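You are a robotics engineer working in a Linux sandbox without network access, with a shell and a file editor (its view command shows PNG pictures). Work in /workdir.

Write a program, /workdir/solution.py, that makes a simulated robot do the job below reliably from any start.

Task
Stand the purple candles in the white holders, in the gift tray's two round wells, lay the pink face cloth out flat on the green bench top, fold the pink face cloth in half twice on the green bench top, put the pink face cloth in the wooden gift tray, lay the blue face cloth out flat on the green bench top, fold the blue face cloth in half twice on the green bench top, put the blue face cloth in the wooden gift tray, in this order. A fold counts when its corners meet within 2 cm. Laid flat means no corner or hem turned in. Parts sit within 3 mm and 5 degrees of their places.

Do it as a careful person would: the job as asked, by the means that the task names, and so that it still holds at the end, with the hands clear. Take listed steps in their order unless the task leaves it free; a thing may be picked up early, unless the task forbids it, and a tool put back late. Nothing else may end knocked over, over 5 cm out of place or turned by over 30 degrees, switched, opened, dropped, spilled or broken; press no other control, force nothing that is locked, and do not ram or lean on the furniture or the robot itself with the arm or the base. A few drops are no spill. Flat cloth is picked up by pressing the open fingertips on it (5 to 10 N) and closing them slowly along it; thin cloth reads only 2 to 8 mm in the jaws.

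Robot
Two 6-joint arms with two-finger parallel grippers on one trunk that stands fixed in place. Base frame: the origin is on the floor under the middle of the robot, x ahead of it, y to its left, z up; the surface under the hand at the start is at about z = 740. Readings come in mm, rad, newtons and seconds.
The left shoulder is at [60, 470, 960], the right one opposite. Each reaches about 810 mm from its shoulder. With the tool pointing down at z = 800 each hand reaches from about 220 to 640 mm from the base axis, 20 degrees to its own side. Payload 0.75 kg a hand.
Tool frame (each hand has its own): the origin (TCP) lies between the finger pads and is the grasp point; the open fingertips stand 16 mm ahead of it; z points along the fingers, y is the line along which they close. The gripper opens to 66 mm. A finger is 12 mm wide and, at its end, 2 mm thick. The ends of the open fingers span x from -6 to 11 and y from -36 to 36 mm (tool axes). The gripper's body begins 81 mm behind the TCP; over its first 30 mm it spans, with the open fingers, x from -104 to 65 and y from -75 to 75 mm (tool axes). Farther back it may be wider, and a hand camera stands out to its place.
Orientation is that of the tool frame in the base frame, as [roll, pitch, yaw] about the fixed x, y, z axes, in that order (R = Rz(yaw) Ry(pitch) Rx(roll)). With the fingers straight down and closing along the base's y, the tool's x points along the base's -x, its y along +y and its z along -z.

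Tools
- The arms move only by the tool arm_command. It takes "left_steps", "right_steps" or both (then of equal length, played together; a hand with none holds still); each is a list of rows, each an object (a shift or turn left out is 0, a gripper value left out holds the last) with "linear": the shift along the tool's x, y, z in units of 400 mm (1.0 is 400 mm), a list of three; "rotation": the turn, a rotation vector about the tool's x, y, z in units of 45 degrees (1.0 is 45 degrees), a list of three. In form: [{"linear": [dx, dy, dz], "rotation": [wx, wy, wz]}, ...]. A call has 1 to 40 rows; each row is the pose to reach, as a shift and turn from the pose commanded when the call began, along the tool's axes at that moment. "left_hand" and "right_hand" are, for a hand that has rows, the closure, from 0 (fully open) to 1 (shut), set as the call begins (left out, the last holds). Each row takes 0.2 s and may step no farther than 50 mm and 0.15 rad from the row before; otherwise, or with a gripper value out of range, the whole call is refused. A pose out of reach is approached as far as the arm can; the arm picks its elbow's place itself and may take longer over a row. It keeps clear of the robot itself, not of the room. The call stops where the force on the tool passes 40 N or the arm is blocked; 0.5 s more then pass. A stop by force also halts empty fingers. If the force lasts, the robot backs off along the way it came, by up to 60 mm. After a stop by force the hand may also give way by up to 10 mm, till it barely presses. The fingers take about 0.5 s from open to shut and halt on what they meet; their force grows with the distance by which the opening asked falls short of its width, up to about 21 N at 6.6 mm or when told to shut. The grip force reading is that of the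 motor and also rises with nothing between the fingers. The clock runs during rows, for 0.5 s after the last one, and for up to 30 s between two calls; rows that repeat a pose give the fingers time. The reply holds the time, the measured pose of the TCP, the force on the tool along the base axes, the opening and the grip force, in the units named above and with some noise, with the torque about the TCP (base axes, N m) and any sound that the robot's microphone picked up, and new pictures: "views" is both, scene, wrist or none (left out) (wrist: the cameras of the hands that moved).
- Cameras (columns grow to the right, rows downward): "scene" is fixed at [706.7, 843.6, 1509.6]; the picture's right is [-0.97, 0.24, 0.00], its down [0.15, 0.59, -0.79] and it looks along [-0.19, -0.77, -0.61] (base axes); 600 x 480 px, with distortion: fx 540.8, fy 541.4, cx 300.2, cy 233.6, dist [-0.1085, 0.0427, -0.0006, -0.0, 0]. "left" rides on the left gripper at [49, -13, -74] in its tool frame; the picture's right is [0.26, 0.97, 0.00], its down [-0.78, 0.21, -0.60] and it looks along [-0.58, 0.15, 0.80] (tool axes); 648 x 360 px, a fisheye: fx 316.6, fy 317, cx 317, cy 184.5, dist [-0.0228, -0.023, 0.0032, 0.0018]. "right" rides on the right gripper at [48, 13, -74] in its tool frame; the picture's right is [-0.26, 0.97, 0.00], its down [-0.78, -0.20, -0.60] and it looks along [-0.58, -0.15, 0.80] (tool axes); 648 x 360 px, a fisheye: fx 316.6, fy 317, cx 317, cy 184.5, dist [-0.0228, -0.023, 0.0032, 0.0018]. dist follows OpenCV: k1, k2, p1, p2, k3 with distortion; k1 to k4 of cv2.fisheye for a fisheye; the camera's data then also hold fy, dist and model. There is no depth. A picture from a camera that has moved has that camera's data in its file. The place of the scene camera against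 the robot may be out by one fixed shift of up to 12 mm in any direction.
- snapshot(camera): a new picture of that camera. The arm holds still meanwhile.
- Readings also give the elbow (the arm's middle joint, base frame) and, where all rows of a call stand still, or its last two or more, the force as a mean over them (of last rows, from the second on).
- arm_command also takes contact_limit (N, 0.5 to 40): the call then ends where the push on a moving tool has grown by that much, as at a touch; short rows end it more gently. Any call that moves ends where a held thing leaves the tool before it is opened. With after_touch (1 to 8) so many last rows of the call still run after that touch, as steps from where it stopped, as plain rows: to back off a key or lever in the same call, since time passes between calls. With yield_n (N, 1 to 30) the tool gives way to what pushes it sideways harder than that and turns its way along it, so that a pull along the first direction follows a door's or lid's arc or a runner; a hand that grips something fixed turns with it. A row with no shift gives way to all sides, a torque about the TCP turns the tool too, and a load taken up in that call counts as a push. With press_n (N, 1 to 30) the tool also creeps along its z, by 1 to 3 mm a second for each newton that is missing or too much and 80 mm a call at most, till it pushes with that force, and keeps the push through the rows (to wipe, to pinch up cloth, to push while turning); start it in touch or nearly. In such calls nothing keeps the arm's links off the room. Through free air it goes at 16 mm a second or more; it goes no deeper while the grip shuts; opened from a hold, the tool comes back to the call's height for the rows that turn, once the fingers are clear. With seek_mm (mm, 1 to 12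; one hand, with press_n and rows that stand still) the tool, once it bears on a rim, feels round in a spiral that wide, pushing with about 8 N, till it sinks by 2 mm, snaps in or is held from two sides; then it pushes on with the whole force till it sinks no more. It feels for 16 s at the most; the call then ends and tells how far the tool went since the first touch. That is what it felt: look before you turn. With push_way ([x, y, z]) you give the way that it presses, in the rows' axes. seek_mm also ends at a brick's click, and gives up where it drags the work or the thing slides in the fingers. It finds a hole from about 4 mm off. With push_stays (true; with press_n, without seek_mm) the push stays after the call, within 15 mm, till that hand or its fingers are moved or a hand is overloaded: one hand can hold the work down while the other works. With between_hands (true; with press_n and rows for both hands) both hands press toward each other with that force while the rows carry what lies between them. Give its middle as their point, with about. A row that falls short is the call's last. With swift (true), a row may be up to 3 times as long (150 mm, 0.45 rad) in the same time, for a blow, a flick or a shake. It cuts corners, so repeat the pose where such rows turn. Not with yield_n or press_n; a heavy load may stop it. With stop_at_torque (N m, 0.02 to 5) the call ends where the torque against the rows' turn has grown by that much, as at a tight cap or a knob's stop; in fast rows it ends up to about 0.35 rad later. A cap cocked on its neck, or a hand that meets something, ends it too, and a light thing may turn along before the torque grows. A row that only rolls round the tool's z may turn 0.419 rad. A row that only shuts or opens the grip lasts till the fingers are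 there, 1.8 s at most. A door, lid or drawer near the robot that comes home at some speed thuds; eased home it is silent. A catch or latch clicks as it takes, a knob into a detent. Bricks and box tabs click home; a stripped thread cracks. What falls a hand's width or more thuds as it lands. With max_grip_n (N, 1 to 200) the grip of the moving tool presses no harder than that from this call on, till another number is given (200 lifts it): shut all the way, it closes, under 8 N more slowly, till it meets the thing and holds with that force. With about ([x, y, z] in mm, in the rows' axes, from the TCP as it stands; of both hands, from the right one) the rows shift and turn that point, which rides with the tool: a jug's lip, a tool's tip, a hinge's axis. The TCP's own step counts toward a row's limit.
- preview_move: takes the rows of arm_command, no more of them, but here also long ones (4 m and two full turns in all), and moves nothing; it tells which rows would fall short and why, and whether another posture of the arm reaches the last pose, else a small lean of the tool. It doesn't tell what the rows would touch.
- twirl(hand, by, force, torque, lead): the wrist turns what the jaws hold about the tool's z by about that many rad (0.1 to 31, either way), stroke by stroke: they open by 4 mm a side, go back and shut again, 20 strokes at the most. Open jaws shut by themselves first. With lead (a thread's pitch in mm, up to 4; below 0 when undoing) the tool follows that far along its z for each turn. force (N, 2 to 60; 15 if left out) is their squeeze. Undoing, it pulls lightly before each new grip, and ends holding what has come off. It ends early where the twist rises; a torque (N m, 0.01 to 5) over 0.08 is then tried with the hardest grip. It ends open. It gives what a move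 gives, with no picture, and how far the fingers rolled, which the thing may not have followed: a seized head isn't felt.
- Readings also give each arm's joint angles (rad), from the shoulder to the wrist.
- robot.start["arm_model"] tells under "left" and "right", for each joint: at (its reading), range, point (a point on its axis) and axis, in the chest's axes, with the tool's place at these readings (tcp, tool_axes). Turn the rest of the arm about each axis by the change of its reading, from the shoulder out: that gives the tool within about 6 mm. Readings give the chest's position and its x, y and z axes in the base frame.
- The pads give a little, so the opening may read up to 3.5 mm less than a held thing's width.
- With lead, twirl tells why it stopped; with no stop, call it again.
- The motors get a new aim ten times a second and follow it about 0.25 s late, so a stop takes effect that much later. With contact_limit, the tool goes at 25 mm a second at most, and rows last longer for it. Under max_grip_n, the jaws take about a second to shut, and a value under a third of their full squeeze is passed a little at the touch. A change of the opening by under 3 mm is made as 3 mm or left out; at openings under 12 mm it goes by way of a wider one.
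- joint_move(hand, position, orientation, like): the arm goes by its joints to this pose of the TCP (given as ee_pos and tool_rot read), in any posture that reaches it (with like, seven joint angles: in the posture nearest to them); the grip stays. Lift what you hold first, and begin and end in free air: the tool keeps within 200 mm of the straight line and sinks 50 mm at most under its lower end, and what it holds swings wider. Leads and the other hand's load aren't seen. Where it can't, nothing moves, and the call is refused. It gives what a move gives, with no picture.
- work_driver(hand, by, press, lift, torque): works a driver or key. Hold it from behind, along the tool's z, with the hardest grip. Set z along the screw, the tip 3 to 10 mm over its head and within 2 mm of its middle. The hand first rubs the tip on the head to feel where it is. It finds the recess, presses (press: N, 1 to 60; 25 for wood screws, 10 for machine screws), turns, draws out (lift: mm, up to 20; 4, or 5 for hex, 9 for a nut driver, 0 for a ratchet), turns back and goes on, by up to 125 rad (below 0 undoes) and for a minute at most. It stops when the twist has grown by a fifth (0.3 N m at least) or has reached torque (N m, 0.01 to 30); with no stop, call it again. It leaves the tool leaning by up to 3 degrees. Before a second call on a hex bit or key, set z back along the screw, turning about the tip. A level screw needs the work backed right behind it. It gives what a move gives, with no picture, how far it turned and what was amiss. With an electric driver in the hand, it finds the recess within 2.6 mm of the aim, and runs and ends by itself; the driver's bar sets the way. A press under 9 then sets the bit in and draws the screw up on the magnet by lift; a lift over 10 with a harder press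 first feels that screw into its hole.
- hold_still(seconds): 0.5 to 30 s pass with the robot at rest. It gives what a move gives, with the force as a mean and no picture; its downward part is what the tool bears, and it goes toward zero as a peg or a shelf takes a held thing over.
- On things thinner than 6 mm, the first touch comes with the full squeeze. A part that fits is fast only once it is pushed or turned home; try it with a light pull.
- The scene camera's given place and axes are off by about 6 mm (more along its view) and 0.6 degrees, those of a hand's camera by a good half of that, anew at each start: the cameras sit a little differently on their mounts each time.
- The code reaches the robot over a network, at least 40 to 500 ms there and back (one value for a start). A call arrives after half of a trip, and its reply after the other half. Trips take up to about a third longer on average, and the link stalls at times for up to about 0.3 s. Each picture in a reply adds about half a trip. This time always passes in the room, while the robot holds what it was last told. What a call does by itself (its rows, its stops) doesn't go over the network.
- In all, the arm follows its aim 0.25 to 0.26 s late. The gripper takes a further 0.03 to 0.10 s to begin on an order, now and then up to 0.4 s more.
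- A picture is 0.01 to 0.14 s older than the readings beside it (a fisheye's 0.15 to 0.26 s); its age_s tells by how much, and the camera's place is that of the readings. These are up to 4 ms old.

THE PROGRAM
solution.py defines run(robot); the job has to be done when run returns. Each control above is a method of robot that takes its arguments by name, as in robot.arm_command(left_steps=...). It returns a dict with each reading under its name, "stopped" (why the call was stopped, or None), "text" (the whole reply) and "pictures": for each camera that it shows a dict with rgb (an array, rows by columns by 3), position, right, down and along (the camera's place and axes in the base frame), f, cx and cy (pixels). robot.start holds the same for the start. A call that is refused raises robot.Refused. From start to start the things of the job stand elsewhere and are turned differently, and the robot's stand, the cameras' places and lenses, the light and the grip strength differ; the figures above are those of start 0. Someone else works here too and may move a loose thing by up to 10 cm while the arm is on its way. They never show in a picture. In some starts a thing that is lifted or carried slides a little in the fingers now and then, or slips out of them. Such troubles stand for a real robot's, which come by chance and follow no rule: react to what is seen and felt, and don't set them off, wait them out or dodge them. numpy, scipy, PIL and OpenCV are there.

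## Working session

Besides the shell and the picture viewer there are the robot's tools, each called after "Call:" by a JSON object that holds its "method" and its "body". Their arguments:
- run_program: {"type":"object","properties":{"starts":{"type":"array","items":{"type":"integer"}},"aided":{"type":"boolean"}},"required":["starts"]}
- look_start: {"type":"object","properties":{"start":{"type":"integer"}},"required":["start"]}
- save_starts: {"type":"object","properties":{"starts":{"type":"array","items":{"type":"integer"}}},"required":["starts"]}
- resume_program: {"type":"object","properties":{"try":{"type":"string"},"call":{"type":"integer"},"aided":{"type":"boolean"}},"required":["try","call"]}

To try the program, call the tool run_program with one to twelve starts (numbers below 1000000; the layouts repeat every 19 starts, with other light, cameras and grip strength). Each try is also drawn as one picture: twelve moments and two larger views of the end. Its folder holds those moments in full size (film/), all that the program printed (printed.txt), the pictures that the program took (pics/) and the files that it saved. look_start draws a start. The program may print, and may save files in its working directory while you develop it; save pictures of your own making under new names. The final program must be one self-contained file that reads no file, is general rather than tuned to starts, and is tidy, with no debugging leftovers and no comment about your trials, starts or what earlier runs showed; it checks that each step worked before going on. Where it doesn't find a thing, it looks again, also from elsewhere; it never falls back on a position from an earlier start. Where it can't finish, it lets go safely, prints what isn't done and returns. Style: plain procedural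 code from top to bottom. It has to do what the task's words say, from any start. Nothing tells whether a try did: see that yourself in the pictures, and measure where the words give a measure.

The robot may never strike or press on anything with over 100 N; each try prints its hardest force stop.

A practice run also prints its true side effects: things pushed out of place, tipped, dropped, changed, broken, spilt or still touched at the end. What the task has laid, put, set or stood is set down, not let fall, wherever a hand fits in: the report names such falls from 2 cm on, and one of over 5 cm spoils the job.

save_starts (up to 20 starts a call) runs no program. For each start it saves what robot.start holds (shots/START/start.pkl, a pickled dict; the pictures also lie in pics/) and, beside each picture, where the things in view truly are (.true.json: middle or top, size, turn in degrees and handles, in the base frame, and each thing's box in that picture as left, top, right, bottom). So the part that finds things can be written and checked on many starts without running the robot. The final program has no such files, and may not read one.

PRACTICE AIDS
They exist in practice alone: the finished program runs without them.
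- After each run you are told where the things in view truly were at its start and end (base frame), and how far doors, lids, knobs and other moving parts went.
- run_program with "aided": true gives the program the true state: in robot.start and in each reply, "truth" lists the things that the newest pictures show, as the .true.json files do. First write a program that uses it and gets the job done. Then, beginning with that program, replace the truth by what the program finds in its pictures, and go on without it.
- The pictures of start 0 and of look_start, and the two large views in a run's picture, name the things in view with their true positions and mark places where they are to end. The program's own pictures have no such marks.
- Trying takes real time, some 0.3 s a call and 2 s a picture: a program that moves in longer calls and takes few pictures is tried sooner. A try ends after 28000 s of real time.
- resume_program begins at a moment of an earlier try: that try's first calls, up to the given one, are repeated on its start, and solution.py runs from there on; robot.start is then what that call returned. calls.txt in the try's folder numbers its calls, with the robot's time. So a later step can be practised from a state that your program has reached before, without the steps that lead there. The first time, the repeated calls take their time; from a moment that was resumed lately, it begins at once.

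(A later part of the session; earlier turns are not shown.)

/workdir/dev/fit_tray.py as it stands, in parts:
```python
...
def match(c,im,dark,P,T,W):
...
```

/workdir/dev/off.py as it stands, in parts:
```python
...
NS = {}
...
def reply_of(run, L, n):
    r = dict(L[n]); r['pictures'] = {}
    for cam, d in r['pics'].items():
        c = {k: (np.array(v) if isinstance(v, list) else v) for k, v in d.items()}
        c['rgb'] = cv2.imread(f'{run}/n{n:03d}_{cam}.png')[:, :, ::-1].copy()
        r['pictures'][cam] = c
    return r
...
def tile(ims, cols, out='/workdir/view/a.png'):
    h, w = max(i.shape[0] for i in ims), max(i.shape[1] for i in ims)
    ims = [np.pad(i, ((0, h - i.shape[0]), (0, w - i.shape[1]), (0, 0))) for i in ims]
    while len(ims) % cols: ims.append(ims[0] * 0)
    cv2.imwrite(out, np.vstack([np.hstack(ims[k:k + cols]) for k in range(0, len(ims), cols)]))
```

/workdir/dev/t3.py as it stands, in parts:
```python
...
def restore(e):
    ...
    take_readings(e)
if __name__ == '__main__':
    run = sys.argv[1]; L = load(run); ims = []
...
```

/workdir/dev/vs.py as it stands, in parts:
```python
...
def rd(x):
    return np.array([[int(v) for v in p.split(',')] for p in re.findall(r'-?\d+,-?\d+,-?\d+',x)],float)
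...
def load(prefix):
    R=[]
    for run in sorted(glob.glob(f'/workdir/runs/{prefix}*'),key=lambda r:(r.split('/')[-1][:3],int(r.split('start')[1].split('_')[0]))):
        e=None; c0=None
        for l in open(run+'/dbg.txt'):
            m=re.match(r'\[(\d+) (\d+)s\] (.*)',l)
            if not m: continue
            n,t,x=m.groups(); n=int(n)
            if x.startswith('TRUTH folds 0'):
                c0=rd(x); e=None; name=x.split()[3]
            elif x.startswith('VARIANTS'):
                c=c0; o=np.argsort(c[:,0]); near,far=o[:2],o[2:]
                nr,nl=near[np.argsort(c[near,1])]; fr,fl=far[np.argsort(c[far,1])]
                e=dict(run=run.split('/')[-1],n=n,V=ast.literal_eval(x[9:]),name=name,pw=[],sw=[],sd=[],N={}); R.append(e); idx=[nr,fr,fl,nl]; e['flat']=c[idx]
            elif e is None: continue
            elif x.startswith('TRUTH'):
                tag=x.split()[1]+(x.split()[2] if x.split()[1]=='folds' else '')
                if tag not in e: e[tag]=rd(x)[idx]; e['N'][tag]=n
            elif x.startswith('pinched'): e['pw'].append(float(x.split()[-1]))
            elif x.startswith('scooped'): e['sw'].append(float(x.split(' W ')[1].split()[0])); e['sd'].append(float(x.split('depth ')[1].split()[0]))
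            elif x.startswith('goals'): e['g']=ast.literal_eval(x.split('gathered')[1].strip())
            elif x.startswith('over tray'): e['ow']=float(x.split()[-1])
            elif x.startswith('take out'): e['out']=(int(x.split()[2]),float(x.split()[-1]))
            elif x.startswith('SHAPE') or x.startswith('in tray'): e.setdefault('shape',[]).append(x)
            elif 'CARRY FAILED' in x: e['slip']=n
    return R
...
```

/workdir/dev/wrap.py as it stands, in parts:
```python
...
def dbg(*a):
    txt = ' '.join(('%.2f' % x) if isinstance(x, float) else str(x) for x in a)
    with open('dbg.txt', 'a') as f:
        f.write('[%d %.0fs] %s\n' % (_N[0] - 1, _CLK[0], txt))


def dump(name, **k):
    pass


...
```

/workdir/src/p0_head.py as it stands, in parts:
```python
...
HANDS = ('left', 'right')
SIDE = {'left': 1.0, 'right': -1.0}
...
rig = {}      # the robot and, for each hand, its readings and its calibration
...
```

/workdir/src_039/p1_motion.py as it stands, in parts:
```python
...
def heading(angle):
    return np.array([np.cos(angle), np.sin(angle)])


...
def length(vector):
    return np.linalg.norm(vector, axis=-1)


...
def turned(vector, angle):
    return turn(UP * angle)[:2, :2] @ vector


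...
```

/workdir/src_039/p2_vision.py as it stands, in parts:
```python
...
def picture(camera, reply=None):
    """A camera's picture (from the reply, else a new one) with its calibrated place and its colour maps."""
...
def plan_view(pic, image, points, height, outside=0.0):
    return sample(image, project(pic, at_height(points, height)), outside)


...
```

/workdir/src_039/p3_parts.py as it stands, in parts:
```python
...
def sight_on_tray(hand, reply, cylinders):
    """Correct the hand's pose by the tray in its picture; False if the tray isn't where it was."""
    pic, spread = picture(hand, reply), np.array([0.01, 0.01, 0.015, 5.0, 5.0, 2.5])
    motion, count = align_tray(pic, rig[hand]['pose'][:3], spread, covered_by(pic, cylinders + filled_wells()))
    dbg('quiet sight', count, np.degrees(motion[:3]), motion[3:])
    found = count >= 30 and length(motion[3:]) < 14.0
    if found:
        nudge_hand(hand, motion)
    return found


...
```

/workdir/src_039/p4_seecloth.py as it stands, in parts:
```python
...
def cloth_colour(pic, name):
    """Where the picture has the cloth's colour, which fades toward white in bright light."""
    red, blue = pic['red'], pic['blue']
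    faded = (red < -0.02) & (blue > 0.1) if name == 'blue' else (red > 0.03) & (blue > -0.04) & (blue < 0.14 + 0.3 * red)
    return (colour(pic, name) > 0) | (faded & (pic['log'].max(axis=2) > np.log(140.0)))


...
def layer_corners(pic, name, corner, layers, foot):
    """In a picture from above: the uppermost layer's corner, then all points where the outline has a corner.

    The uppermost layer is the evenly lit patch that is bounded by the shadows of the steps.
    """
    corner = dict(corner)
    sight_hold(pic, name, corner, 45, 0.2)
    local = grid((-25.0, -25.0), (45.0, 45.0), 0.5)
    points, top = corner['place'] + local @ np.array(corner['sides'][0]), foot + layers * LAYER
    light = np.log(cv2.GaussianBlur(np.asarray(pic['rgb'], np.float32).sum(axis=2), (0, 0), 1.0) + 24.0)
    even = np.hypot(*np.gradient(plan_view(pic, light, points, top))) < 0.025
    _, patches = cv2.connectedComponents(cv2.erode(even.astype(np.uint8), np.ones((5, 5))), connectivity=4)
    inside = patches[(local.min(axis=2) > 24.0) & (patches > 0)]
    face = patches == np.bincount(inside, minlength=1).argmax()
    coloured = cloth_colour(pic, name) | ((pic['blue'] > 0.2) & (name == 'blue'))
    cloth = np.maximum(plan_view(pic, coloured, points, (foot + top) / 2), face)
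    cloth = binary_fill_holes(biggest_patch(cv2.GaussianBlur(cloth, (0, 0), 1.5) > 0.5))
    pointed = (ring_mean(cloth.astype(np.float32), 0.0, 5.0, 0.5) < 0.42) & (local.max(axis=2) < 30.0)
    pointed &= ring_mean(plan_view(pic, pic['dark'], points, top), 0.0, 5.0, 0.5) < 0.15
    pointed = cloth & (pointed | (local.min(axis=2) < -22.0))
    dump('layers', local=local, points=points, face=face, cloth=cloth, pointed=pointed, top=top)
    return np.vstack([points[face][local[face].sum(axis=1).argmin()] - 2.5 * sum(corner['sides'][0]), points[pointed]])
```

Call:
{"method": "run_program", "body": {"starts": [200,201,202,203,204,205,206,207,208,209,210,211], "aided": true}}

```text
start 200: the program ran to its end; ended at 1785 s after 709 calls; force stops 2, the hardest at 58 N; side effects: none; picture: runs/039_start200/film.png
truly, at the start (base frame, mm): white votive holder middle [519.0, 174.0, 764.0], turned -175.0 degrees; purple votive candle middle [508.0, 54.0, 774.0], turned 124.0 degrees; white votive holder middle [326.0, -73.0, 764.0], turned 160.0 degrees; purple votive candle middle [313.0, 164.0, 774.0], turned -113.0 degrees; pink face cloth middle [397.0, 335.0, 757.0], its own corners [[397.0, 430.0, 743.0], [354.0, 312.0, 743.0], [408.0, 326.0, 773.0], [491.0, 419.0, 743.0]], 40% lying open; green bench top top [599.0, 45.0, 740.0], turned -90.0 degrees; wooden gift tray top [526.0, -240.0, 745.0], turned -90.0 degrees; blue face cloth middle [597.0, 275.0, 766.0], its own corners [[602.0, 346.0, 743.0], [591.0, 242.0, 743.0], [563.0, 162.0, 743.0], [652.0, 271.0, 761.0]], 22% lying open; wooden gift tray middle [494.0, -240.0, 757.0], turned -90.0 degrees; lantern knob middle [359.0, 540.0, 754.0], turned 90.0 degrees; cream pillar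 candle middle [359.0, 615.0, 778.0], turned -90.0 degrees; lantern roof middle [519.0, 605.0, 776.0], turned -90.0 degrees
truly, at the end (base frame, mm): white votive holder middle [328.0, -198.0, 769.0], turned 56.0 degrees; purple votive candle middle [328.0, -197.0, 785.0], turned 86.0 degrees; white votive holder middle [331.0, -282.0, 769.0], turned 110.0 degrees; purple votive candle middle [331.0, -282.0, 785.0], turned 171.0 degrees; pink face cloth middle [596.0, -233.0, 759.0], its own corners [[542.0, -296.0, 765.0], [569.0, -306.0, 768.0], [542.0, -294.0, 756.0], [538.0, -296.0, 751.0]], 28% lying open; green bench top top [599.0, 45.0, 740.0], turned -90.0 degrees; wooden gift tray top [526.0, -240.0, 745.0], turned -90.0 degrees; blue face cloth middle [449.0, -236.0, 760.0], its own corners [[394.0, -309.0, 751.0], [397.0, -300.0, 764.0], [410.0, -291.0, 748.0], [401.0, -304.0, 748.0]], 26% lying open; wooden gift tray middle [494.0, -240.0, 757.0], turned -90.0 degrees; lantern knob middle [359.0, 540.0, 754.0], turned 90.0 degrees
The gift tray is packed.
real 5166 s

start 201: the program ran to its end; ended at 1997 s after 775 calls; force stops 1, the hardest at 40 N; side effects: none; picture: runs/039_start201/film.png
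truly, at the start (base frame, mm): white votive holder middle [467.0, -49.0, 764.0], turned -85.0 degrees; purple votive candle middle [482.0, 82.0, 774.0], turned -168.0 degrees; white votive holder middle [308.0, -56.0, 764.0], turned -35.0 degrees; purple votive candle middle [412.0, 71.0, 774.0], turned 10.0 degrees; pink face cloth middle [408.0, 233.0, 758.0], its own corners [[385.0, 330.0, 743.0], [373.0, 209.0, 743.0], [422.0, 239.0, 769.0], [481.0, 349.0, 743.0]], 41% lying open; green bench top top [599.0, -5.0, 740.0], turned -90.0 degrees; wooden gift tray top [526.0, -290.0, 745.0], turned -90.0 degrees; blue face cloth middle [641.0, 277.0, 769.0], its own corners [[608.0, 341.0, 744.0], [646.0, 252.0, 744.0], [648.0, 171.0, 743.0], [691.0, 298.0, 765.0]], 20% lying open; lantern knob middle [359.0, 490.0, 754.0], turned 90.0 degrees; wooden gift tray middle [494.0, -290.0, 757.0], turned -90.0 degrees; cream pillar candle middle [359.0, 565.0, 778.0], turned -90.0 degrees; lantern roof middle [519.0, 555.0, 776.0], turned -90.0 degrees
truly, at the end (base frame, mm): white votive holder middle [331.0, -250.0, 769.0], turned -133.0 degrees; purple votive candle middle [331.0, -251.0, 785.0], turned 131.0 degrees; white votive holder middle [331.0, -333.0, 769.0], turned -96.0 degrees; purple votive candle middle [332.0, -333.0, 785.0], turned -55.0 degrees; pink face cloth middle [601.0, -294.0, 760.0], its own corners [[543.0, -362.0, 759.0], [544.0, -357.0, 770.0], [552.0, -361.0, 748.0], [551.0, -363.0, 754.0]], 25% lying open; green bench top top [599.0, -5.0, 740.0], turned -90.0 degrees; wooden gift tray top [527.0, -291.0, 745.0], turned -90.0 degrees; blue face cloth middle [455.0, -286.0, 759.0], its own corners [[399.0, -355.0, 761.0], [402.0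, -356.0, 756.0], [412.0, -351.0, 748.0], [397.0, -341.0, 772.0]], 26% lying open; lantern knob middle [359.0, 490.0, 754.0], turned 90.0 degrees; wooden gift tray middle [495.0, -291.0, 757.0], turned -90.0 degrees; cream pillar candle middle [359.0, 565.0, 778.0], turned -90.0 degrees
The gift tray is packed.
real 5771 s

start 202: the program ran to its end; ended at 2926 s after 1131 calls; force stops 4, the hardest at 53 N; side effects: none; picture: runs/039_start202/film.png
truly, at the start (base frame, mm): white votive holder middle [300.0, -34.0, 764.0], turned 62.0 degrees; purple votive candle middle [393.0, -145.0, 774.0], turned 133.0 degrees; white votive holder middle [524.0, -158.0, 764.0], turned -60.0 degrees; purple votive candle middle [424.0, -11.0, 774.0], turned -58.0 degrees; pink face cloth middle [387.0, 244.0, 755.0], its own corners [[368.0, 318.0, 743.0], [358.0, 207.0, 743.0], [418.0, 258.0, 750.0], [443.0, 375.0, 743.0]], 44% lying open; green bench top top [599.0, -55.0, 740.0], turned -90.0 degrees; wooden gift tray top [526.0, -340.0, 745.0], turned -90.0 degrees; blue face cloth middle [614.0, 178.0, 764.0], its own corners [[624.0, 246.0, 743.0], [615.0, 145.0, 743.0], [576.0, 66.0, 747.0], [670.0, 175.0, 765.0]], 24% lying open; lantern knob middle [359.0, 440.0, 754.0], turned 90.0 degrees; cream pillar candle middle [359.0, 515.0, 778.0], turned -90.0 degrees; lantern roof middle [519.0, 505.0, 776.0], turned -90.0 degrees; wooden gift tray middle [494.0, -340.0, 757.0], turned -90.0 degrees
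truly, at the end (base frame, mm): white votive holder middle [330.0, -298.0, 769.0], turned -1.0 degrees; purple votive candle middle [331.0, -381.0, 785.0], turned 88.0 degrees; white votive holder middle [331.0, -382.0, 769.0], turned -102.0 degrees; purple votive candle middle [330.0, -298.0, 785.0], turned -109.0 degrees; pink face cloth middle [596.0, -332.0, 759.0], its own corners [[542.0, -396.0, 753.0], [540.0, -399.0, 758.0], [548.0, -391.0, 775.0], [544.0, -387.0, 748.0]], 26% lying open; green bench top top [599.0, -55.0, 740.0], turned -90.0 degrees; wooden gift tray top [526.0, -340.0, 745.0], turned -90.0 degrees; blue face cloth middle [347.0, -34.0, 746.0], its own corners [[427.0, 84.0, 743.0], [401.0, -169.0, 743.0], [392.0, -162.0, 744.0], [403.0, 92.0, 744.0]], 53% lying open; lantern knob middle [359.0, 440.0, 754.0], turned 90.0 degrees; cream pillar candle middle [359.0, 515.0, 778.0], turned -90.0 degrees; wooden gift tray middle [494.0, -340.0, 757.0], turned -90.0 degrees
Stopped: the blue face cloth does not come out neatly. Not done: flattening, folding and packing the blue face cloth; the last look at the packed tray.
real 8695 s

start 203: the program ran to its end; ended at 1616 s after 574 calls; force stops 0; side effects: none; picture: runs/039_start203/film.png
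truly, at the start (base frame, mm): white votive holder middle [372.0, -47.0, 764.0], turned 134.0 degrees; purple votive candle middle [284.0, 117.0, 774.0], turned 56.0 degrees; white votive holder middle [300.0, -142.0, 764.0], turned 2.0 degrees; purple votive candle middle [484.0, 147.0, 774.0], turned -111.0 degrees; pink face cloth middle [402.0, 294.0, 755.0], its own corners [[393.0, 386.0, 743.0], [358.0, 266.0, 743.0], [465.0, 160.0, 743.0], [492.0, 406.0, 743.0]], 53% lying open; green bench top top [599.0, -5.0, 740.0], turned -90.0 degrees; wooden gift tray top [526.0, -290.0, 745.0], turned -90.0 degrees; blue face cloth middle [622.0, 258.0, 767.0], its own corners [[622.0, 326.0, 743.0], [618.0, 224.0, 743.0], [587.0, 146.0, 743.0], [673.0, 263.0, 763.0]], 22% lying open; wooden gift tray middle [494.0, -290.0, 757.0], turned -90.0 degrees; lantern knob middle [359.0, 490.0, 754.0], turned 90.0 degrees; cream pillar candle middle [359.0, 565.0, 778.0], turned -90.0 degrees
truly, at the end (base frame, mm): white votive holder middle [331.0, -247.0, 769.0], turned 78.0 degrees; purple votive candle middle [331.0, -248.0, 785.0], turned -10.0 degrees; white votive holder middle [331.0, -332.0, 769.0], turned -52.0 degrees; purple votive candle middle [331.0, -331.0, 785.0], turned 172.0 degrees; pink face cloth middle [594.0, -284.0, 757.0], its own corners [[530.0, -346.0, 756.0], [541.0, -341.0, 748.0], [533.0, -338.0, 766.0], [535.0, -349.0, 761.0]], 26% lying open; green bench top top [599.0, -5.0, 740.0], turned -90.0 degrees; wooden gift tray top [527.0, -290.0, 745.0], turned -90.0 degrees; blue face cloth middle [454.0, -283.0, 760.0], its own corners [[402.0, -340.0, 748.0], [404.0, -346.0, 753.0], [405.0, -353.0, 760.0], [401.0, -346.0, 767.0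]], 26% lying open; lantern knob middle [359.0, 490.0, 754.0], turned 90.0 degrees; wooden gift tray middle [495.0, -290.0, 757.0], turned -90.0 degrees
The gift tray is packed.
real 4596 s

start 204: the program ran to its end; ended at 2866 s after 1149 calls; force stops 2, the hardest at 42 N; side effects: none; picture: runs/039_start204/film.png
truly, at the start (base frame, mm): white votive holder middle [387.0, 13.0, 764.0], turned -109.0 degrees; purple votive candle middle [273.0, 42.0, 774.0], turned 127.0 degrees; white votive holder middle [306.0, -143.0, 764.0], turned -8.0 degrees; purple votive candle middle [502.0, -29.0, 774.0], turned -165.0 degrees; pink face cloth middle [337.0, 317.0, 757.0], its own corners [[322.0, 412.0, 743.0], [300.0, 295.0, 743.0], [402.0, 295.0, 764.0], [419.0, 422.0, 736.0]], 43% lying open; green bench top top [599.0, -5.0, 740.0], turned -90.0 degrees; wooden gift tray top [526.0, -290.0, 745.0], turned -90.0 degrees; blue face cloth middle [642.0, 274.0, 768.0], its own corners [[654.0, 343.0, 743.0], [637.0, 246.0, 744.0], [591.0, 180.0, 743.0], [686.0, 267.0, 786.0]], 20% lying open; wooden gift tray middle [494.0, -290.0, 757.0], turned -90.0 degrees; lantern knob middle [359.0, 490.0, 754.0], turned 90.0 degrees
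truly, at the end (base frame, mm): white votive holder middle [333.0, -245.0, 769.0], turned -166.0 degrees; purple votive candle middle [333.0, -331.0, 785.0], turned 58.0 degrees; white votive holder middle [332.0, -330.0, 769.0], turned -62.0 degrees; purple votive candle middle [333.0, -245.0, 785.0], turned 149.0 degrees; pink face cloth middle [602.0, -281.0, 760.0], its own corners [[552.0, -336.0, 748.0], [542.0, -334.0, 770.0], [539.0, -345.0, 764.0], [543.0, -344.0, 754.0]], 25% lying open; green bench top top [599.0, -5.0, 740.0], turned -90.0 degrees; wooden gift tray top [528.0, -289.0, 745.0], turned -90.0 degrees; blue face cloth middle [372.0, -54.0, 747.0], its own corners [[272.0, -168.0, 746.0], [329.0, -168.0, 753.0], [510.0, -9.0, 743.0], [285.0, 89.0, 753.0]], 70% lying open; lantern knob middle [359.0, 490.0, 754.0], turned 90.0 degrees; wooden gift tray middle [496.0, -289.0, 757.0], turned -90.0 degrees; cream pillar candle middle [359.0, 565.0, 778.0], turned -90.0 degrees
Stopped: the blue face cloth does not come out neatly. Not done: flattening, folding and packing the blue face cloth; the last look at the packed tray.
real 8426 s

start 205: the program ran to its end; ended at 2613 s after 937 calls; force stops 0; side effects: none; picture: runs/039_start205/film.png
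truly, at the start (base frame, mm): white votive holder middle [373.0, -147.0, 764.0], turned 155.0 degrees; purple votive candle middle [509.0, 150.0, 774.0], turned 75.0 degrees; white votive holder middle [447.0, 46.0, 764.0], turned -61.0 degrees; purple votive candle middle [398.0, -64.0, 774.0], turned 92.0 degrees; pink face cloth middle [421.0, 273.0, 757.0], its own corners [[420.0, 360.0, 743.0], [380.0, 249.0, 743.0], [433.0, 284.0, 757.0], [523.0, 329.0, 743.0]], 41% lying open; green bench top top [599.0, -5.0, 740.0], turned -90.0 degrees; wooden gift tray top [526.0, -290.0, 745.0], turned -90.0 degrees; blue face cloth middle [600.0, 259.0, 765.0], its own corners [[602.0, 328.0, 743.0], [609.0, 223.0, 743.0], [584.0, 147.0, 746.0], [646.0, 251.0, 789.0]], 25% lying open; lantern knob middle [359.0, 490.0, 754.0], turned 90.0 degrees; cream pillar candle middle [359.0, 565.0, 778.0], turned -90.0 degrees; lantern roof middle [519.0, 555.0, 776.0], turned -90.0 degrees; wooden gift tray middle [494.0, -290.0, 757.0], turned -90.0 degrees
truly, at the end (base frame, mm): white votive holder middle [330.0, -332.0, 769.0], turned 97.0 degrees; purple votive candle middle [331.0, -248.0, 785.0], turned -59.0 degrees; white votive holder middle [331.0, -248.0, 769.0], turned 165.0 degrees; purple votive candle middle [331.0, -332.0, 785.0], turned 41.0 degrees; pink face cloth middle [399.0, 189.0, 749.0], its own corners [[419.0, 278.0, 760.0], [288.0, 81.0, 743.0], [484.0, 52.0, 743.0], [351.0, 229.0, 743.0]], 59% lying open; green bench top top [599.0, -5.0, 740.0], turned -90.0 degrees; wooden gift tray top [526.0, -291.0, 745.0], turned -90.0 degrees; blue face cloth middle [599.0, 259.0, 764.0], its own corners [[602.0, 328.0, 743.0], [609.0, 223.0,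 743.0], [583.0, 147.0, 746.0], [646.0, 251.0, 788.0]], 25% lying open; lantern knob middle [359.0, 490.0, 754.0], turned 90.0 degrees; wooden gift tray middle [494.0, -291.0, 757.0], turned -90.0 degrees; cream pillar candle middle [359.0, 565.0, 778.0], turned -90.0 degrees
Stopped: the pink face cloth does not come out neatly. Not done: flattening, folding and packing the pink face cloth; flattening, folding and packing the blue face cloth; the last look at the packed tray.
real 7283 s

start 206: the program ran to its end; ended at 942 s after 401 calls; force stops 2, the hardest at 40 N; side effects: none; picture: runs/039_start206/film.png
truly, at the start (base frame, mm): white votive holder middle [338.0, 57.0, 764.0], turned 52.0 degrees; purple votive candle middle [510.0, 112.0, 774.0], turned -19.0 degrees; white votive holder middle [384.0, -31.0, 764.0], turned 87.0 degrees; purple votive candle middle [429.0, 201.0, 774.0], turned -79.0 degrees; pink face cloth middle [363.0, 393.0, 755.0], its own corners [[363.0, 477.0, 743.0], [320.0, 363.0, 743.0], [416.0, 256.0, 743.0], [463.0, 499.0, 743.0]], 54% lying open; green bench top top [599.0, 95.0, 740.0], turned -90.0 degrees; wooden gift tray top [526.0, -190.0, 745.0], turned -90.0 degrees; blue face cloth middle [582.0, 364.0, 768.0], its own corners [[601.0, 438.0, 745.0], [569.0, 343.0, 745.0], [511.0, 282.0, 743.0], [624.0, 326.0, 771.0]], 20% lying open; wooden gift tray middle [494.0, -190.0, 757.0], turned -90.0 degrees
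truly, at the end (base frame, mm): white votive holder middle [330.0, -231.0, 769.0], turned -15.0 degrees; purple votive candle middle [331.0, -149.0, 785.0], turned -164.0 degrees; white votive holder middle [331.0, -149.0, 769.0], turned 42.0 degrees; purple votive candle middle [331.0, -232.0, 785.0], turned -167.0 degrees; pink face cloth middle [592.0, -179.0, 760.0], its own corners [[534.0, -231.0, 766.0], [539.0, -232.0, 760.0], [537.0, -243.0, 753.0], [538.0, -240.0, 748.0]], 26% lying open; green bench top top [599.0, 95.0, 740.0], turned -90.0 degrees; wooden gift tray top [526.0, -190.0, 745.0], turned -90.0 degrees; blue face cloth middle [452.0, -200.0, 757.0], its own corners [[395.0, -270.0, 760.0], [406.0, -259.0, 770.0], [397.0, -263.0, 748.0], [399.0, -272.0, 755.0]], 27% lying open; wooden gift tray middle [494.0, -190.0, 757.0], turned -90.0 degrees
The gift tray is packed.
real 2648 s

start 207: the program ran to its end; ended at 929 s after 401 calls; force stops 1, the hardest at 40 N; side effects: none; picture: runs/039_start207/film.png
truly, at the start (base frame, mm): white votive holder middle [315.0, 69.0, 764.0], turned 60.0 degrees; purple votive candle middle [393.0, 123.0, 774.0], turned -20.0 degrees; white votive holder middle [423.0, -69.0, 764.0], turned -92.0 degrees; purple votive candle middle [511.0, 42.0, 774.0], turned 150.0 degrees; pink face cloth middle [355.0, 257.0, 759.0], its own corners [[367.0, 346.0, 743.0], [315.0, 248.0, 743.0], [373.0, 248.0, 764.0], [450.0, 346.0, 743.0]], 39% lying open; green bench top top [599.0, -5.0, 740.0], turned -90.0 degrees; wooden gift tray top [526.0, -290.0, 745.0], turned -90.0 degrees; blue face cloth middle [594.0, 289.0, 766.0], its own corners [[612.0, 362.0, 745.0], [577.0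, 269.0, 744.0], [516.0, 211.0, 743.0], [653.0, 260.0, 743.0]], 21% lying open; wooden gift tray middle [494.0, -290.0, 757.0], turned -90.0 degrees
truly, at the end (base frame, mm): white votive holder middle [330.0, -248.0, 769.0], turned -14.0 degrees; purple votive candle middle [328.0, -332.0, 785.0], turned -100.0 degrees; white votive holder middle [328.0, -332.0, 769.0], turned -139.0 degrees; purple votive candle middle [331.0, -249.0, 785.0], turned 102.0 degrees; pink face cloth middle [602.0, -297.0, 758.0], its own corners [[542.0, -364.0, 748.0], [543.0, -360.0, 754.0], [549.0, -361.0, 760.0], [545.0, -356.0, 769.0]], 26% lying open; green bench top top [599.0, -5.0, 740.0], turned -90.0 degrees; wooden gift tray top [526.0, -290.0, 745.0], turned -90.0 degrees; blue face cloth middle [453.0, -282.0, 759.0], its own corners [[397.0, -347.0, 758.0], [404.0, -350.0, 753.0], [397.0, -338.0, 748.0], [396.0, -340.0, 770.0]], 26% lying open; lantern knob middle [359.0, 490.0, 754.0], turned 90.0 degrees; wooden gift tray middle [494.0, -290.0, 757.0], turned -90.0 degrees; cream pillar candle middle [359.0, 565.0, 778.0], turned -90.0 degrees
The gift tray is packed.
real 2258 s

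start 208: the program ran to its end; ended at 2568 s after 1053 calls; force stops 2, the hardest at 58 N; side effects: none; picture: runs/039_start208/film.png
truly, at the start (base frame, mm): white votive holder middle [300.0, -83.0, 764.0], turned -59.0 degrees; purple votive candle middle [295.0, 112.0, 774.0], turned 106.0 degrees; white votive holder middle [358.0, 5.0, 764.0], turned 14.0 degrees; purple votive candle middle [550.0, -12.0, 774.0], turned -177.0 degrees; pink face cloth middle [397.0, 306.0, 757.0], its own corners [[380.0, 398.0, 743.0], [359.0, 281.0, 743.0], [484.0, 181.0, 743.0], [477.0, 397.0, 743.0]], 49% lying open; green bench top top [599.0, -5.0, 740.0], turned -90.0 degrees; wooden gift tray top [526.0, -290.0, 745.0], turned -90.0 degrees; blue face cloth middle [627.0, 282.0, 768.0], its own corners [[622.0, 350.0, 743.0], [625.0, 242.0, 744.0], [609.0, 178.0, 743.0], [674.0, 293.0, 775.0]], 21% lying open; wooden gift tray middle [494.0, -290.0, 757.0], turned -90.0 degrees; lantern knob middle [359.0, 490.0, 754.0], turned 90.0 degrees
truly, at the end (base frame, mm): white votive holder middle [330.0, -331.0, 769.0], turned -118.0 degrees; purple votive candle middle [330.0, -331.0, 785.0], turned 38.0 degrees; white votive holder middle [329.0, -248.0, 769.0], turned -50.0 degrees; purple votive candle middle [329.0, -248.0, 785.0], turned 141.0 degrees; pink face cloth middle [599.0, -279.0, 758.0], its own corners [[544.0, -338.0, 767.0], [547.0, -335.0, 748.0], [539.0, -343.0, 752.0], [544.0, -351.0, 757.0]], 26% lying open; green bench top top [599.0, -5.0, 740.0], turned -90.0 degrees; wooden gift tray top [526.0, -289.0, 745.0], turned -90.0 degrees; blue face cloth middle [375.0, 12.0, 753.0], its own corners [[471.0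, -44.0, 744.0], [310.0, -127.0, 743.0], [303.0, 73.0, 743.0], [311.0, 120.0, 744.0]], 45% lying open; lantern knob middle [359.0, 490.0, 754.0], turned 90.0 degrees; wooden gift tray middle [494.0, -289.0, 757.0], turned -90.0 degrees; cream pillar candle middle [359.0, 565.0, 778.0], turned -90.0 degrees
Stopped: the blue face cloth does not come out neatly. Not done: flattening, folding and packing the blue face cloth; the last look at the packed tray.
real 7476 s

start 209: the program ran to its end; ended at 641 s after 359 calls; force stops 19, the hardest at 40 N; side effects: none; picture: runs/039_start209/film.png
truly, at the start (base frame, mm): white votive holder middle [331.0, 32.0, 764.0], turned -83.0 degrees; purple votive candle middle [387.0, 139.0, 774.0], turned 161.0 degrees; white votive holder middle [456.0, -109.0, 764.0], turned 68.0 degrees; purple votive candle middle [367.0, -56.0, 774.0], turned 115.0 degrees; pink face cloth middle [356.0, 273.0, 757.0], its own corners [[355.0, 360.0, 743.0], [314.0, 243.0, 743.0], [354.0, 227.0, 757.0], [446.0, 385.0, 743.0]], 44% lying open; green bench top top [599.0, -5.0, 740.0], turned -90.0 degrees; wooden gift tray top [526.0, -290.0, 745.0], turned -90.0 degrees; blue face cloth middle [626.0, 234.0, 768.0], its own corners [[625.0, 303.0, 743.0], [617.0, 196.0, 744.0], [596.0, 134.0, 743.0], [679.0, 230.0, 754.0]], 20% lying open; wooden gift tray middle [494.0, -290.0, 757.0], turned -90.0 degrees; lantern knob middle [359.0, 490.0, 754.0], turned 90.0 degrees
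truly, at the end (base frame, mm): white votive holder middle [321.0, -245.0, 769.0], turned -133.0 degrees; purple votive candle middle [264.0, -53.0, 774.0], turned 145.0 degrees; white votive holder middle [317.0, -328.0, 769.0], turned 13.0 degrees; purple votive candle middle [316.0, -328.0, 785.0], turned 34.0 degrees; pink face cloth middle [356.0, 273.0, 757.0], its own corners [[355.0, 360.0, 743.0], [314.0, 243.0, 743.0], [354.0, 227.0, 757.0], [446.0, 385.0, 743.0]], 44% lying open; green bench top top [599.0, -5.0, 740.0], turned -90.0 degrees; wooden gift tray top [517.0, -292.0, 745.0], turned -92.0 degrees; blue face cloth middle [626.0, 234.0, 768.0], its own corners [[625.0, 303.0, 743.0], [617.0, 196.0, 744.0], [596.0, 134.0, 743.0], [679.0, 230.0, 754.0]], 20% lying open; lantern knob middle [359.0, 490.0, 754.0], turned 90.0 degrees; wooden gift tray middle [485.0, -291.0, 757.0], turned -92.0 degrees; cream pillar candle middle [359.0, 565.0, 778.0], turned -90.0 degrees
Stopped: a candle could not be stood in its place. Not done: standing the candles in their holders in the wells; flattening, folding and packing the pink face cloth; flattening, folding and packing the blue face cloth; the last look at the packed tray.
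real 1171 s

start 210: the program ran to its end; ended at 2355 s after 958 calls; force stops 0; side effects: none; picture: runs/039_start210/film.png
truly, at the start (base frame, mm): white votive holder middle [304.0, 126.0, 764.0], turned 178.0 degrees; purple votive candle middle [358.0, -108.0, 774.0], turned 140.0 degrees; white votive holder middle [469.0, -126.0, 764.0], turned -1.0 degrees; purple votive candle middle [313.0, -25.0, 774.0], turned -24.0 degrees; pink face cloth middle [372.0, 292.0, 758.0], its own corners [[366.0, 367.0, 743.0], [330.0, 258.0, 743.0], [375.0, 246.0, 754.0], [463.0, 382.0, 743.0]], 40% lying open; green bench top top [599.0, -5.0, 740.0], turned -90.0 degrees; wooden gift tray top [526.0, -290.0, 745.0], turned -90.0 degrees; blue face cloth middle [604.0, 311.0, 766.0], its own corners [[610.0, 376.0, 743.0], [606.0, 273.0, 743.0], [566.0, 199.0, 747.0], [657.0, 304.0, 768.0]], 25% lying open; wooden gift tray middle [494.0, -290.0, 757.0], turned -90.0 degrees; lantern knob middle [359.0, 490.0, 754.0], turned 90.0 degrees
truly, at the end (base frame, mm): white votive holder middle [332.0, -331.0, 769.0], turned 124.0 degrees; purple votive candle middle [332.0, -330.0, 785.0], turned 90.0 degrees; white votive holder middle [333.0, -246.0, 769.0], turned -45.0 degrees; purple votive candle middle [333.0, -245.0, 785.0], turned -81.0 degrees; pink face cloth middle [599.0, -285.0, 757.0], its own corners [[548.0, -343.0, 748.0], [543.0, -346.0, 755.0], [538.0, -352.0, 759.0], [537.0, -338.0, 766.0]], 26% lying open; green bench top top [599.0, -5.0, 740.0], turned -90.0 degrees; wooden gift tray top [528.0, -289.0, 745.0], turned -90.0 degrees; blue face cloth middle [456.0, -294.0, 757.0], its own corners [[406.0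, -363.0, 760.0], [398.0, -361.0, 757.0], [396.0, -357.0, 748.0], [400.0, -351.0, 773.0]], 26% lying open; lantern knob middle [359.0, 490.0, 754.0], turned 90.0 degrees; wooden gift tray middle [496.0, -289.0, 757.0], turned -90.0 degrees; cream pillar candle middle [359.0, 565.0, 778.0], turned -90.0 degrees
The gift tray is packed.
real 7053 s

start 211: the program ran to its end; ended at 1447 s after 574 calls; force stops 3, the hardest at 52 N; side effects: none; picture: runs/039_start211/film.png
truly, at the start (base frame, mm): white votive holder middle [308.0, 42.0, 764.0], turned 18.0 degrees; purple votive candle middle [405.0, 85.0, 774.0], turned -106.0 degrees; white votive holder middle [488.0, 143.0, 764.0], turned 86.0 degrees; purple votive candle middle [314.0, 142.0, 774.0], turned -60.0 degrees; pink face cloth middle [415.0, 354.0, 757.0], its own corners [[428.0, 440.0, 743.0], [383.0, 326.0, 743.0], [424.0, 344.0, 773.0], [508.0, 442.0, 743.0]], 39% lying open; green bench top top [599.0, 95.0, 740.0], turned -90.0 degrees; wooden gift tray top [526.0, -190.0, 745.0], turned -90.0 degrees; blue face cloth middle [601.0, 400.0, 767.0], its own corners [[591.0, 472.0, 743.0], [598.0, 367.0, 743.0], [560.0, 295.0, 743.0], [654.0, 397.0, 772.0]], 20% lying open; lantern knob middle [359.0, 590.0, 754.0], turned 90.0 degrees; wooden gift tray middle [494.0, -190.0, 757.0], turned -90.0 degrees; cream pillar candle middle [359.0, 665.0, 778.0], turned -90.0 degrees; lantern roof middle [519.0, 655.0, 776.0], turned -90.0 degrees
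truly, at the end (base frame, mm): white votive holder middle [344.0, -217.0, 769.0], turned -47.0 degrees; purple votive candle middle [344.0, -217.0, 785.0], turned 178.0 degrees; white votive holder middle [346.0, -132.0, 769.0], turned 10.0 degrees; purple votive candle middle [347.0, -132.0, 785.0], turned -132.0 degrees; pink face cloth middle [615.0, -181.0, 758.0], its own corners [[554.0, -243.0, 764.0], [557.0, -244.0, 758.0], [558.0, -235.0, 748.0], [554.0, -237.0, 769.0]], 25% lying open; green bench top top [599.0, 95.0, 740.0], turned -90.0 degrees; wooden gift tray top [542.0, -181.0, 745.0], turned -92.0 degrees; blue face cloth middle [462.0, -175.0, 758.0], its own corners [[397.0, -232.0, 751.0], [410.0, -243.0, 759.0], [403.0, -236.0, 762.0], [404.0, -235.0, 767.0]], 27% lying open
The gift tray is packed.
real 3935 s
```

```bash
cd /workdir && cat > dev/seq.py <<'EOF'
"""seq.py RUN: one letter per move"""
import sys,glob,re
for run in sorted(glob.glob('/workdir/runs/%s_start*'%sys.argv[1])):
    out=''; 
    for l in open(run+'/dbg.txt'):
        m=re.match(r'\[(\d+) (\d+)s\] (.*)',l)
        if not m: continue
        n,t,x=m.groups()
        if x.startswith('CANDLES'): out+='C%s '%t
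        elif x.startswith('PLAN'): out+='2' if "'left'" in x and "'right'" in x else '1'
        elif x.startswith('MAKE ROOM'): out+='m'
        elif x.startswith('NOT SIGHTED'): out+='?'
        elif x.startswith('NO POSES'): out+='p'
        elif x.startswith('CARRY FAILED'): out+='!'
        elif x.startswith('VARIANTS'): out+=' F(%s)'%n
        elif x.startswith('SHAPE 1'): out+=' G' if 'True' in x else ' g-'
        elif x.startswith('SHAPE 2'): out+=' T' if 'True' in x else ' t-'
        elif x.startswith('MEET'):
            a,b=map(float,x.split()[1:]); out+='[%d%s]'%(round(a),'' if a<b else 'X')
        elif x.startswith('in tray'): out+='y'
        elif x.startswith('take out'): out+='O'
        elif x.startswith('PACKED'): out+=' ==%s==\n      '%t
        elif x.startswith('GAVE'): out+=' GAVEUP %s'%t
        elif x.startswith('STOPPED') and 'as much' not in x: out+='S'
    print(run.split('start')[1],out.rstrip())
EOF
python3 dev/seq.py 039
```

```text
200 C218 m?m?m?m?12122 F(181)[27X][10]22 F(215)[6][18] G[34X] g-1122 F(285)[8][18] G[50X] g-1112 F(354)[19][10] G[12] Ty[4] ==968==
      12S12 F(438)[13][88X]2212 F(493)[15][3] G[26X] g-111222 F(584)[16][5] G[27X] g-11122 F(664)[16][12] G[15] TSy[10] ==1782==
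201 C218 12222 F(169)[15][13] G[27X] g-1122 F(239)[15][32X]221p221p1121122 F(372)[30X][9]222 F(417)[26X][13]222 F(462)[16][5] G[10] Ty[7] ==1272==
      1211122 F(580)[8][14] G[23X] g-1222 F(651)S[23X][17]22 F(685)[15][23X]222 F(730)[15][15] G[15] Ty[17] ==1993==
202 C177 m12?2?12S2 F(149)[17][9] G[27X] g-112222 F(242)[15][5] G[19] Ty[13] ==725==
      12?2?112 F(332)[98X][98X]2222 F(388)[15][98X]222 F(433)[23X][98X]222 F(478)[23X][29X]222 F(523)[4][98X]222 F(568)[4][98X]22 F(602)[20][98X]22112S12 F(685)[98X][44X]222221?12?122S1112S2 F(847)[98X][98X]222 F(892)[98X][98X]2222 F(948)[28X][98X]2222 F(1004)[98X][25X]222 F(1049)[18][23X]222S2 F(1102)[8][26X]2 GAVEUP 2913
203 C208 122 F(135)[18][12] G[22X] g-122 F(195)[7][14] G[30X] g-122 F(255)[9][12] G[28X] g-111222 F(346)[13][20] G[18] Ty[10] ==1068==
      1122 F(433)[7][9] G[10] Ty[19X]O1122 F(529)[17][5] G[12] Ty[11] ==1613==
204 C236 122 F(162)[28X][19]22p21p22 F(222)[17][10] G[18] Ty[12] ==616==
      11122 F(319)[4][58X]22 F(353)[5][83X]222 F(398)[5][76X]222 F(443)[9][87X]22 F(477)[11][59X]2222 F(533)[15][80X]221S22 F(599)[6][36X]222 F(644)[20][80X]22 F(678)[12][74X]22 F(712)[31X][88X]2222 F(768)[98X][28X]22222 F(835)[98X][28X]222 F(880)[98X][28X]222 F(925)[98X][98X]2222 F(981)[10][19] G[34X] g-1122S2?2?1112 F(1098)[13][23X]222 GAVEUP 2849
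205 C211 1112?2?1222 F(182)[4][16] G[34X] g-112 F(241)[33X][14]22 F(275)[17][8] G[23X] g-122 F(335)[6][8] G[22X] g-1122 F(405)[25X][6]2222 F(461)[18][10] G[17] Ty[78X]O11?12222 F(579)[7][12] G[31X] g-112221222 F(703)[17][6] G[19] Ty[67X]O12?2?12122 F(824)[13][13] G[27X] g-12p12?12S!12?2?11 GAVEUP 2603
206 C264 121p1122S122p122 F(268)[19][12] G[16] Ty[14] ==709==
      1222 F(356)[17][8] G[19] TSy[15] ==939==
207 C449 122 F(269)[15][13] G[11] TSy[10] ==663==
      1122 F(356)[10][10] G[12] Ty[13] ==926==
208 C170 111222 F(164)[8][15] G[16] TSy[13] ==446==
      112 F(240)[98X][7]2222 F(296)[15][19] G[26X] g-112222 F(388)[0][8] G[29X] g-1112112 F(488)[12][98X]222 F(533)[98X][14]22122 F(599)[98X][11]22221112S1112?1122112 F(801)[15][98X]212?2?122 F(870)[40X][16]222 F(915)[33X][30X]22212?2222112 GAVEUP 2554
209 SSSSSSSSSSSSSSSSSSS GAVEUP 637
210 C287 112112 F(228)[2][11] G[32X] g-1122122 F(330)[9][10] G[23X] g-11222S!212 F(446)[30X][17]22 F(480)[28X][8]2222?12?2 F(550)[28X][13]222 F(595)[12][8] G[14] Ty[14] ==1539==
      112?11222 F(715)[4][8] G[23X] g-112 F(774)[26X][10]22 F(808)[8][11] G[25X] g-1222 F(879)[98X][7]22 F(913)[15][7] G[15] Ty[12] ==2352==
211 C314 12122S2122S2 F(269)[28X][11]222 F(314)[3][9] G[13] Ty[6] ==856==
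      122 F(391)[11][10] G[19] Ty[23X]O12S12 F(484)[12][91X]222 F(529)[15][13] G[14] Ty[19] ==1444==
```

```bash
cd /workdir/dev && cat > looks.py <<'EOF'
"""collect all look_down_on pictures of a run with the truth"""
from t3 import *
import pickle, re
from vs import rd
def nums(s): return np.array([float(v) for v in re.findall(r'-?\d+\.?\d*(?:e-?\d+)?',s)])
def collect(prefix):
    E=[]
    for run in sorted(glob.glob('/workdir/runs/%s_start*'%prefix)):
        L=load(run); D=[re.match(r'\[(\d+) (\d+)s\] (.*)',l) for l in open(run+'/dbg.txt')]; D=[(int(m[1]),m[3]) for m in D if m]
        for k,(n,x) in enumerate(D):
            if x.startswith('TRUTH folds 0'): c0=rd(x)
            if x.startswith('VARIANTS'):
                o=np.argsort(c0[:,0]); near,far=o[:2],o[2:]; nr,nl=near[np.argsort(c0[near,1])]; fr,fl=far[np.argsort(c0[far,1])]; idx=[nr,fr,fl,nl]; fid=n
            if x.startswith('TRUTH') and x.split()[1] in ('look1','before','look2','look3'):
                tag,name=x.split()[1:3]
                for nn,y in D[max(0,k-4):k]:
                    if nn==n and y.startswith('quiet sight') and y.split()[2] in HANDS:
                        hand=y.split()[2]; v=nums(y)
                        E.append(dict(run=run,n=n,tag=tag,name=name,hand=hand,e=L[n],place=v[:2],c=rd(x)[idx],fid=fid))
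    return E
def corner(e):
    pose=rig[e['hand']]['pose']; yaw=pose[3]+0.9*SIDE[e['hand']]; f=heading(yaw); s=-SIDE[e['hand']]*turned(f,np.pi/2)
    return {'place':e['place'].copy(),'sides':[(s,f),(f,s)],'inset':20.0}
D_={}
NS['dump']=lambda n,**k: D_.update(k)
def measure(e):
    restore(e['e']); pic=picture(e['hand'],reply_of(e['run'],{e['n']:e['e']},e['n']))
    return pic,layer_corners(pic,e['name'],corner(e),2 if e['tag'] in('look1','before') else 4,5.0*(e['tag']=='look3'))
def overlay(pic,C,text):
    im=plan_view(pic,pic['rgb'],D_['points'],D_['top'])[:,:,::-1]; im=np.clip(255*(im/255.)**0.7,0,255).astype(np.uint8).copy()
    cv2.drawContours(im,cv2.findContours(D_['face'].astype(np.uint8),cv2.RETR_LIST,cv2.CHAIN_APPROX_NONE)[0],-1,(0,255,255),1)
    cv2.drawContours(im,cv2.findContours(D_['cloth'].astype(np.uint8),cv2.RETR_LIST,cv2.CHAIN_APPROX_NONE)[0],-1,(0,160,0),1)
    im[D_['pointed']]=255
    i,j=np.unravel_index(length(D_['points']-C[0]).argmin(),D_['face'].shape); cv2.circle(im,(int(j),int(i)),2,(0,0,255),1)
    cv2.putText(im,text,(3,12),0,0.4,(255,255,255),1); return im
sp=lambda p:length(p[:,None,:2]-p[:,:2]).max()
def own(e):
    c=e['c']
    if e['tag'] in('look1','before'): return c[[0,1]] if e['hand']=='right' else c[[3,2]]
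    return c
if __name__=='__main__':
    E=collect(sys.argv[1]); pickle.dump(E,open('/tmp/looks%s.pkl'%sys.argv[1],'wb')); print(len(E))
EOF
python3 looks.py 039 && cat > t76.py <<'EOF'
from looks import *
E=pickle.load(open('/tmp/looks039.pkl','rb')); tag=sys.argv[1]; ims=[]; X=[]
for k,e in enumerate(E):
    if e['tag'] not in tag.split(','): continue
    pic,C=measure(e); t=sp(own(e)); X.append((sp(C),t))
    if abs(sp(C)-t-2)>float(sys.argv[2]): ims.append(overlay(pic,C,'%d %s %d/%d'%(k,e['hand'][0],sp(C),t)))
X=np.array(X); d=X[:,0]-X[:,1]; print(len(X),len(ims),np.percentile(d,[5,25,50,75,95]),'true>20',(X[:,1]>20).mean())
tile(ims[:70],10)
EOF
python3 t76.py look1 6
```

```text
299
192 41 [-1.26  0.7   2.08  5.18 85.04] true>20 0.21354166666666666
```

View /workdir/view/a.png

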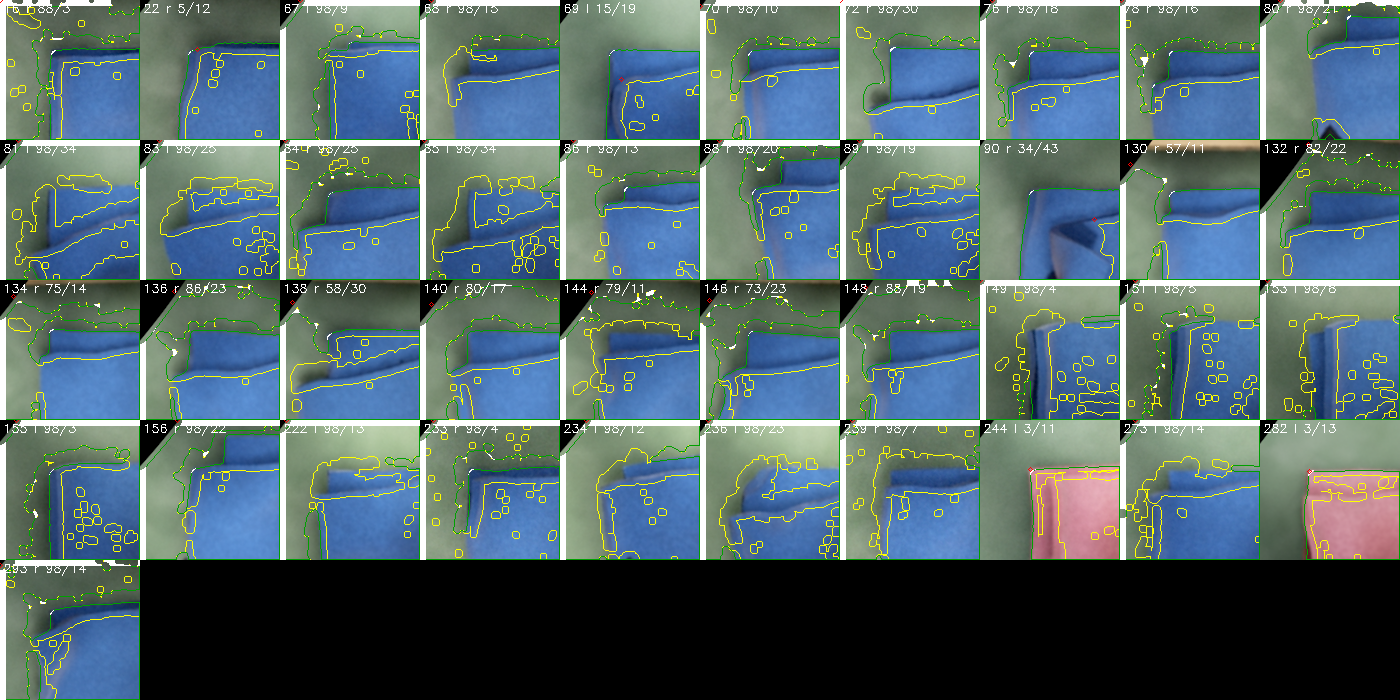

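```bash
cd /workdir && python3 - <<'EOF'
p='src/p4_seecloth.py'; s=open(p).read()
s=s.replace('''    even = np.hypot(*np.gradient(plan_view(pic, light, points, top))) < 0.025
''','''    coloured = cloth_colour(pic, name) | ((pic['blue'] > 0.2) & (name == 'blue'))
    even = np.hypot(*np.gradient(plan_view(pic, light, points, top))) < 0.025
    even &= binary_fill_holes(plan_view(pic, coloured, points, top) > 0.5)
''')
s=s.replace('''    coloured = cloth_colour(pic, name) | ((pic['blue'] > 0.2) & (name == 'blue'))
    cloth =''','''    cloth =''')
open(p,'w').write(s)
EOF
cd dev; python3 t76.py look1,before 4.5
```

```text
235 16 [-1.87  0.52  1.78  4.18  6.11] true>20 0.17446808510638298
```

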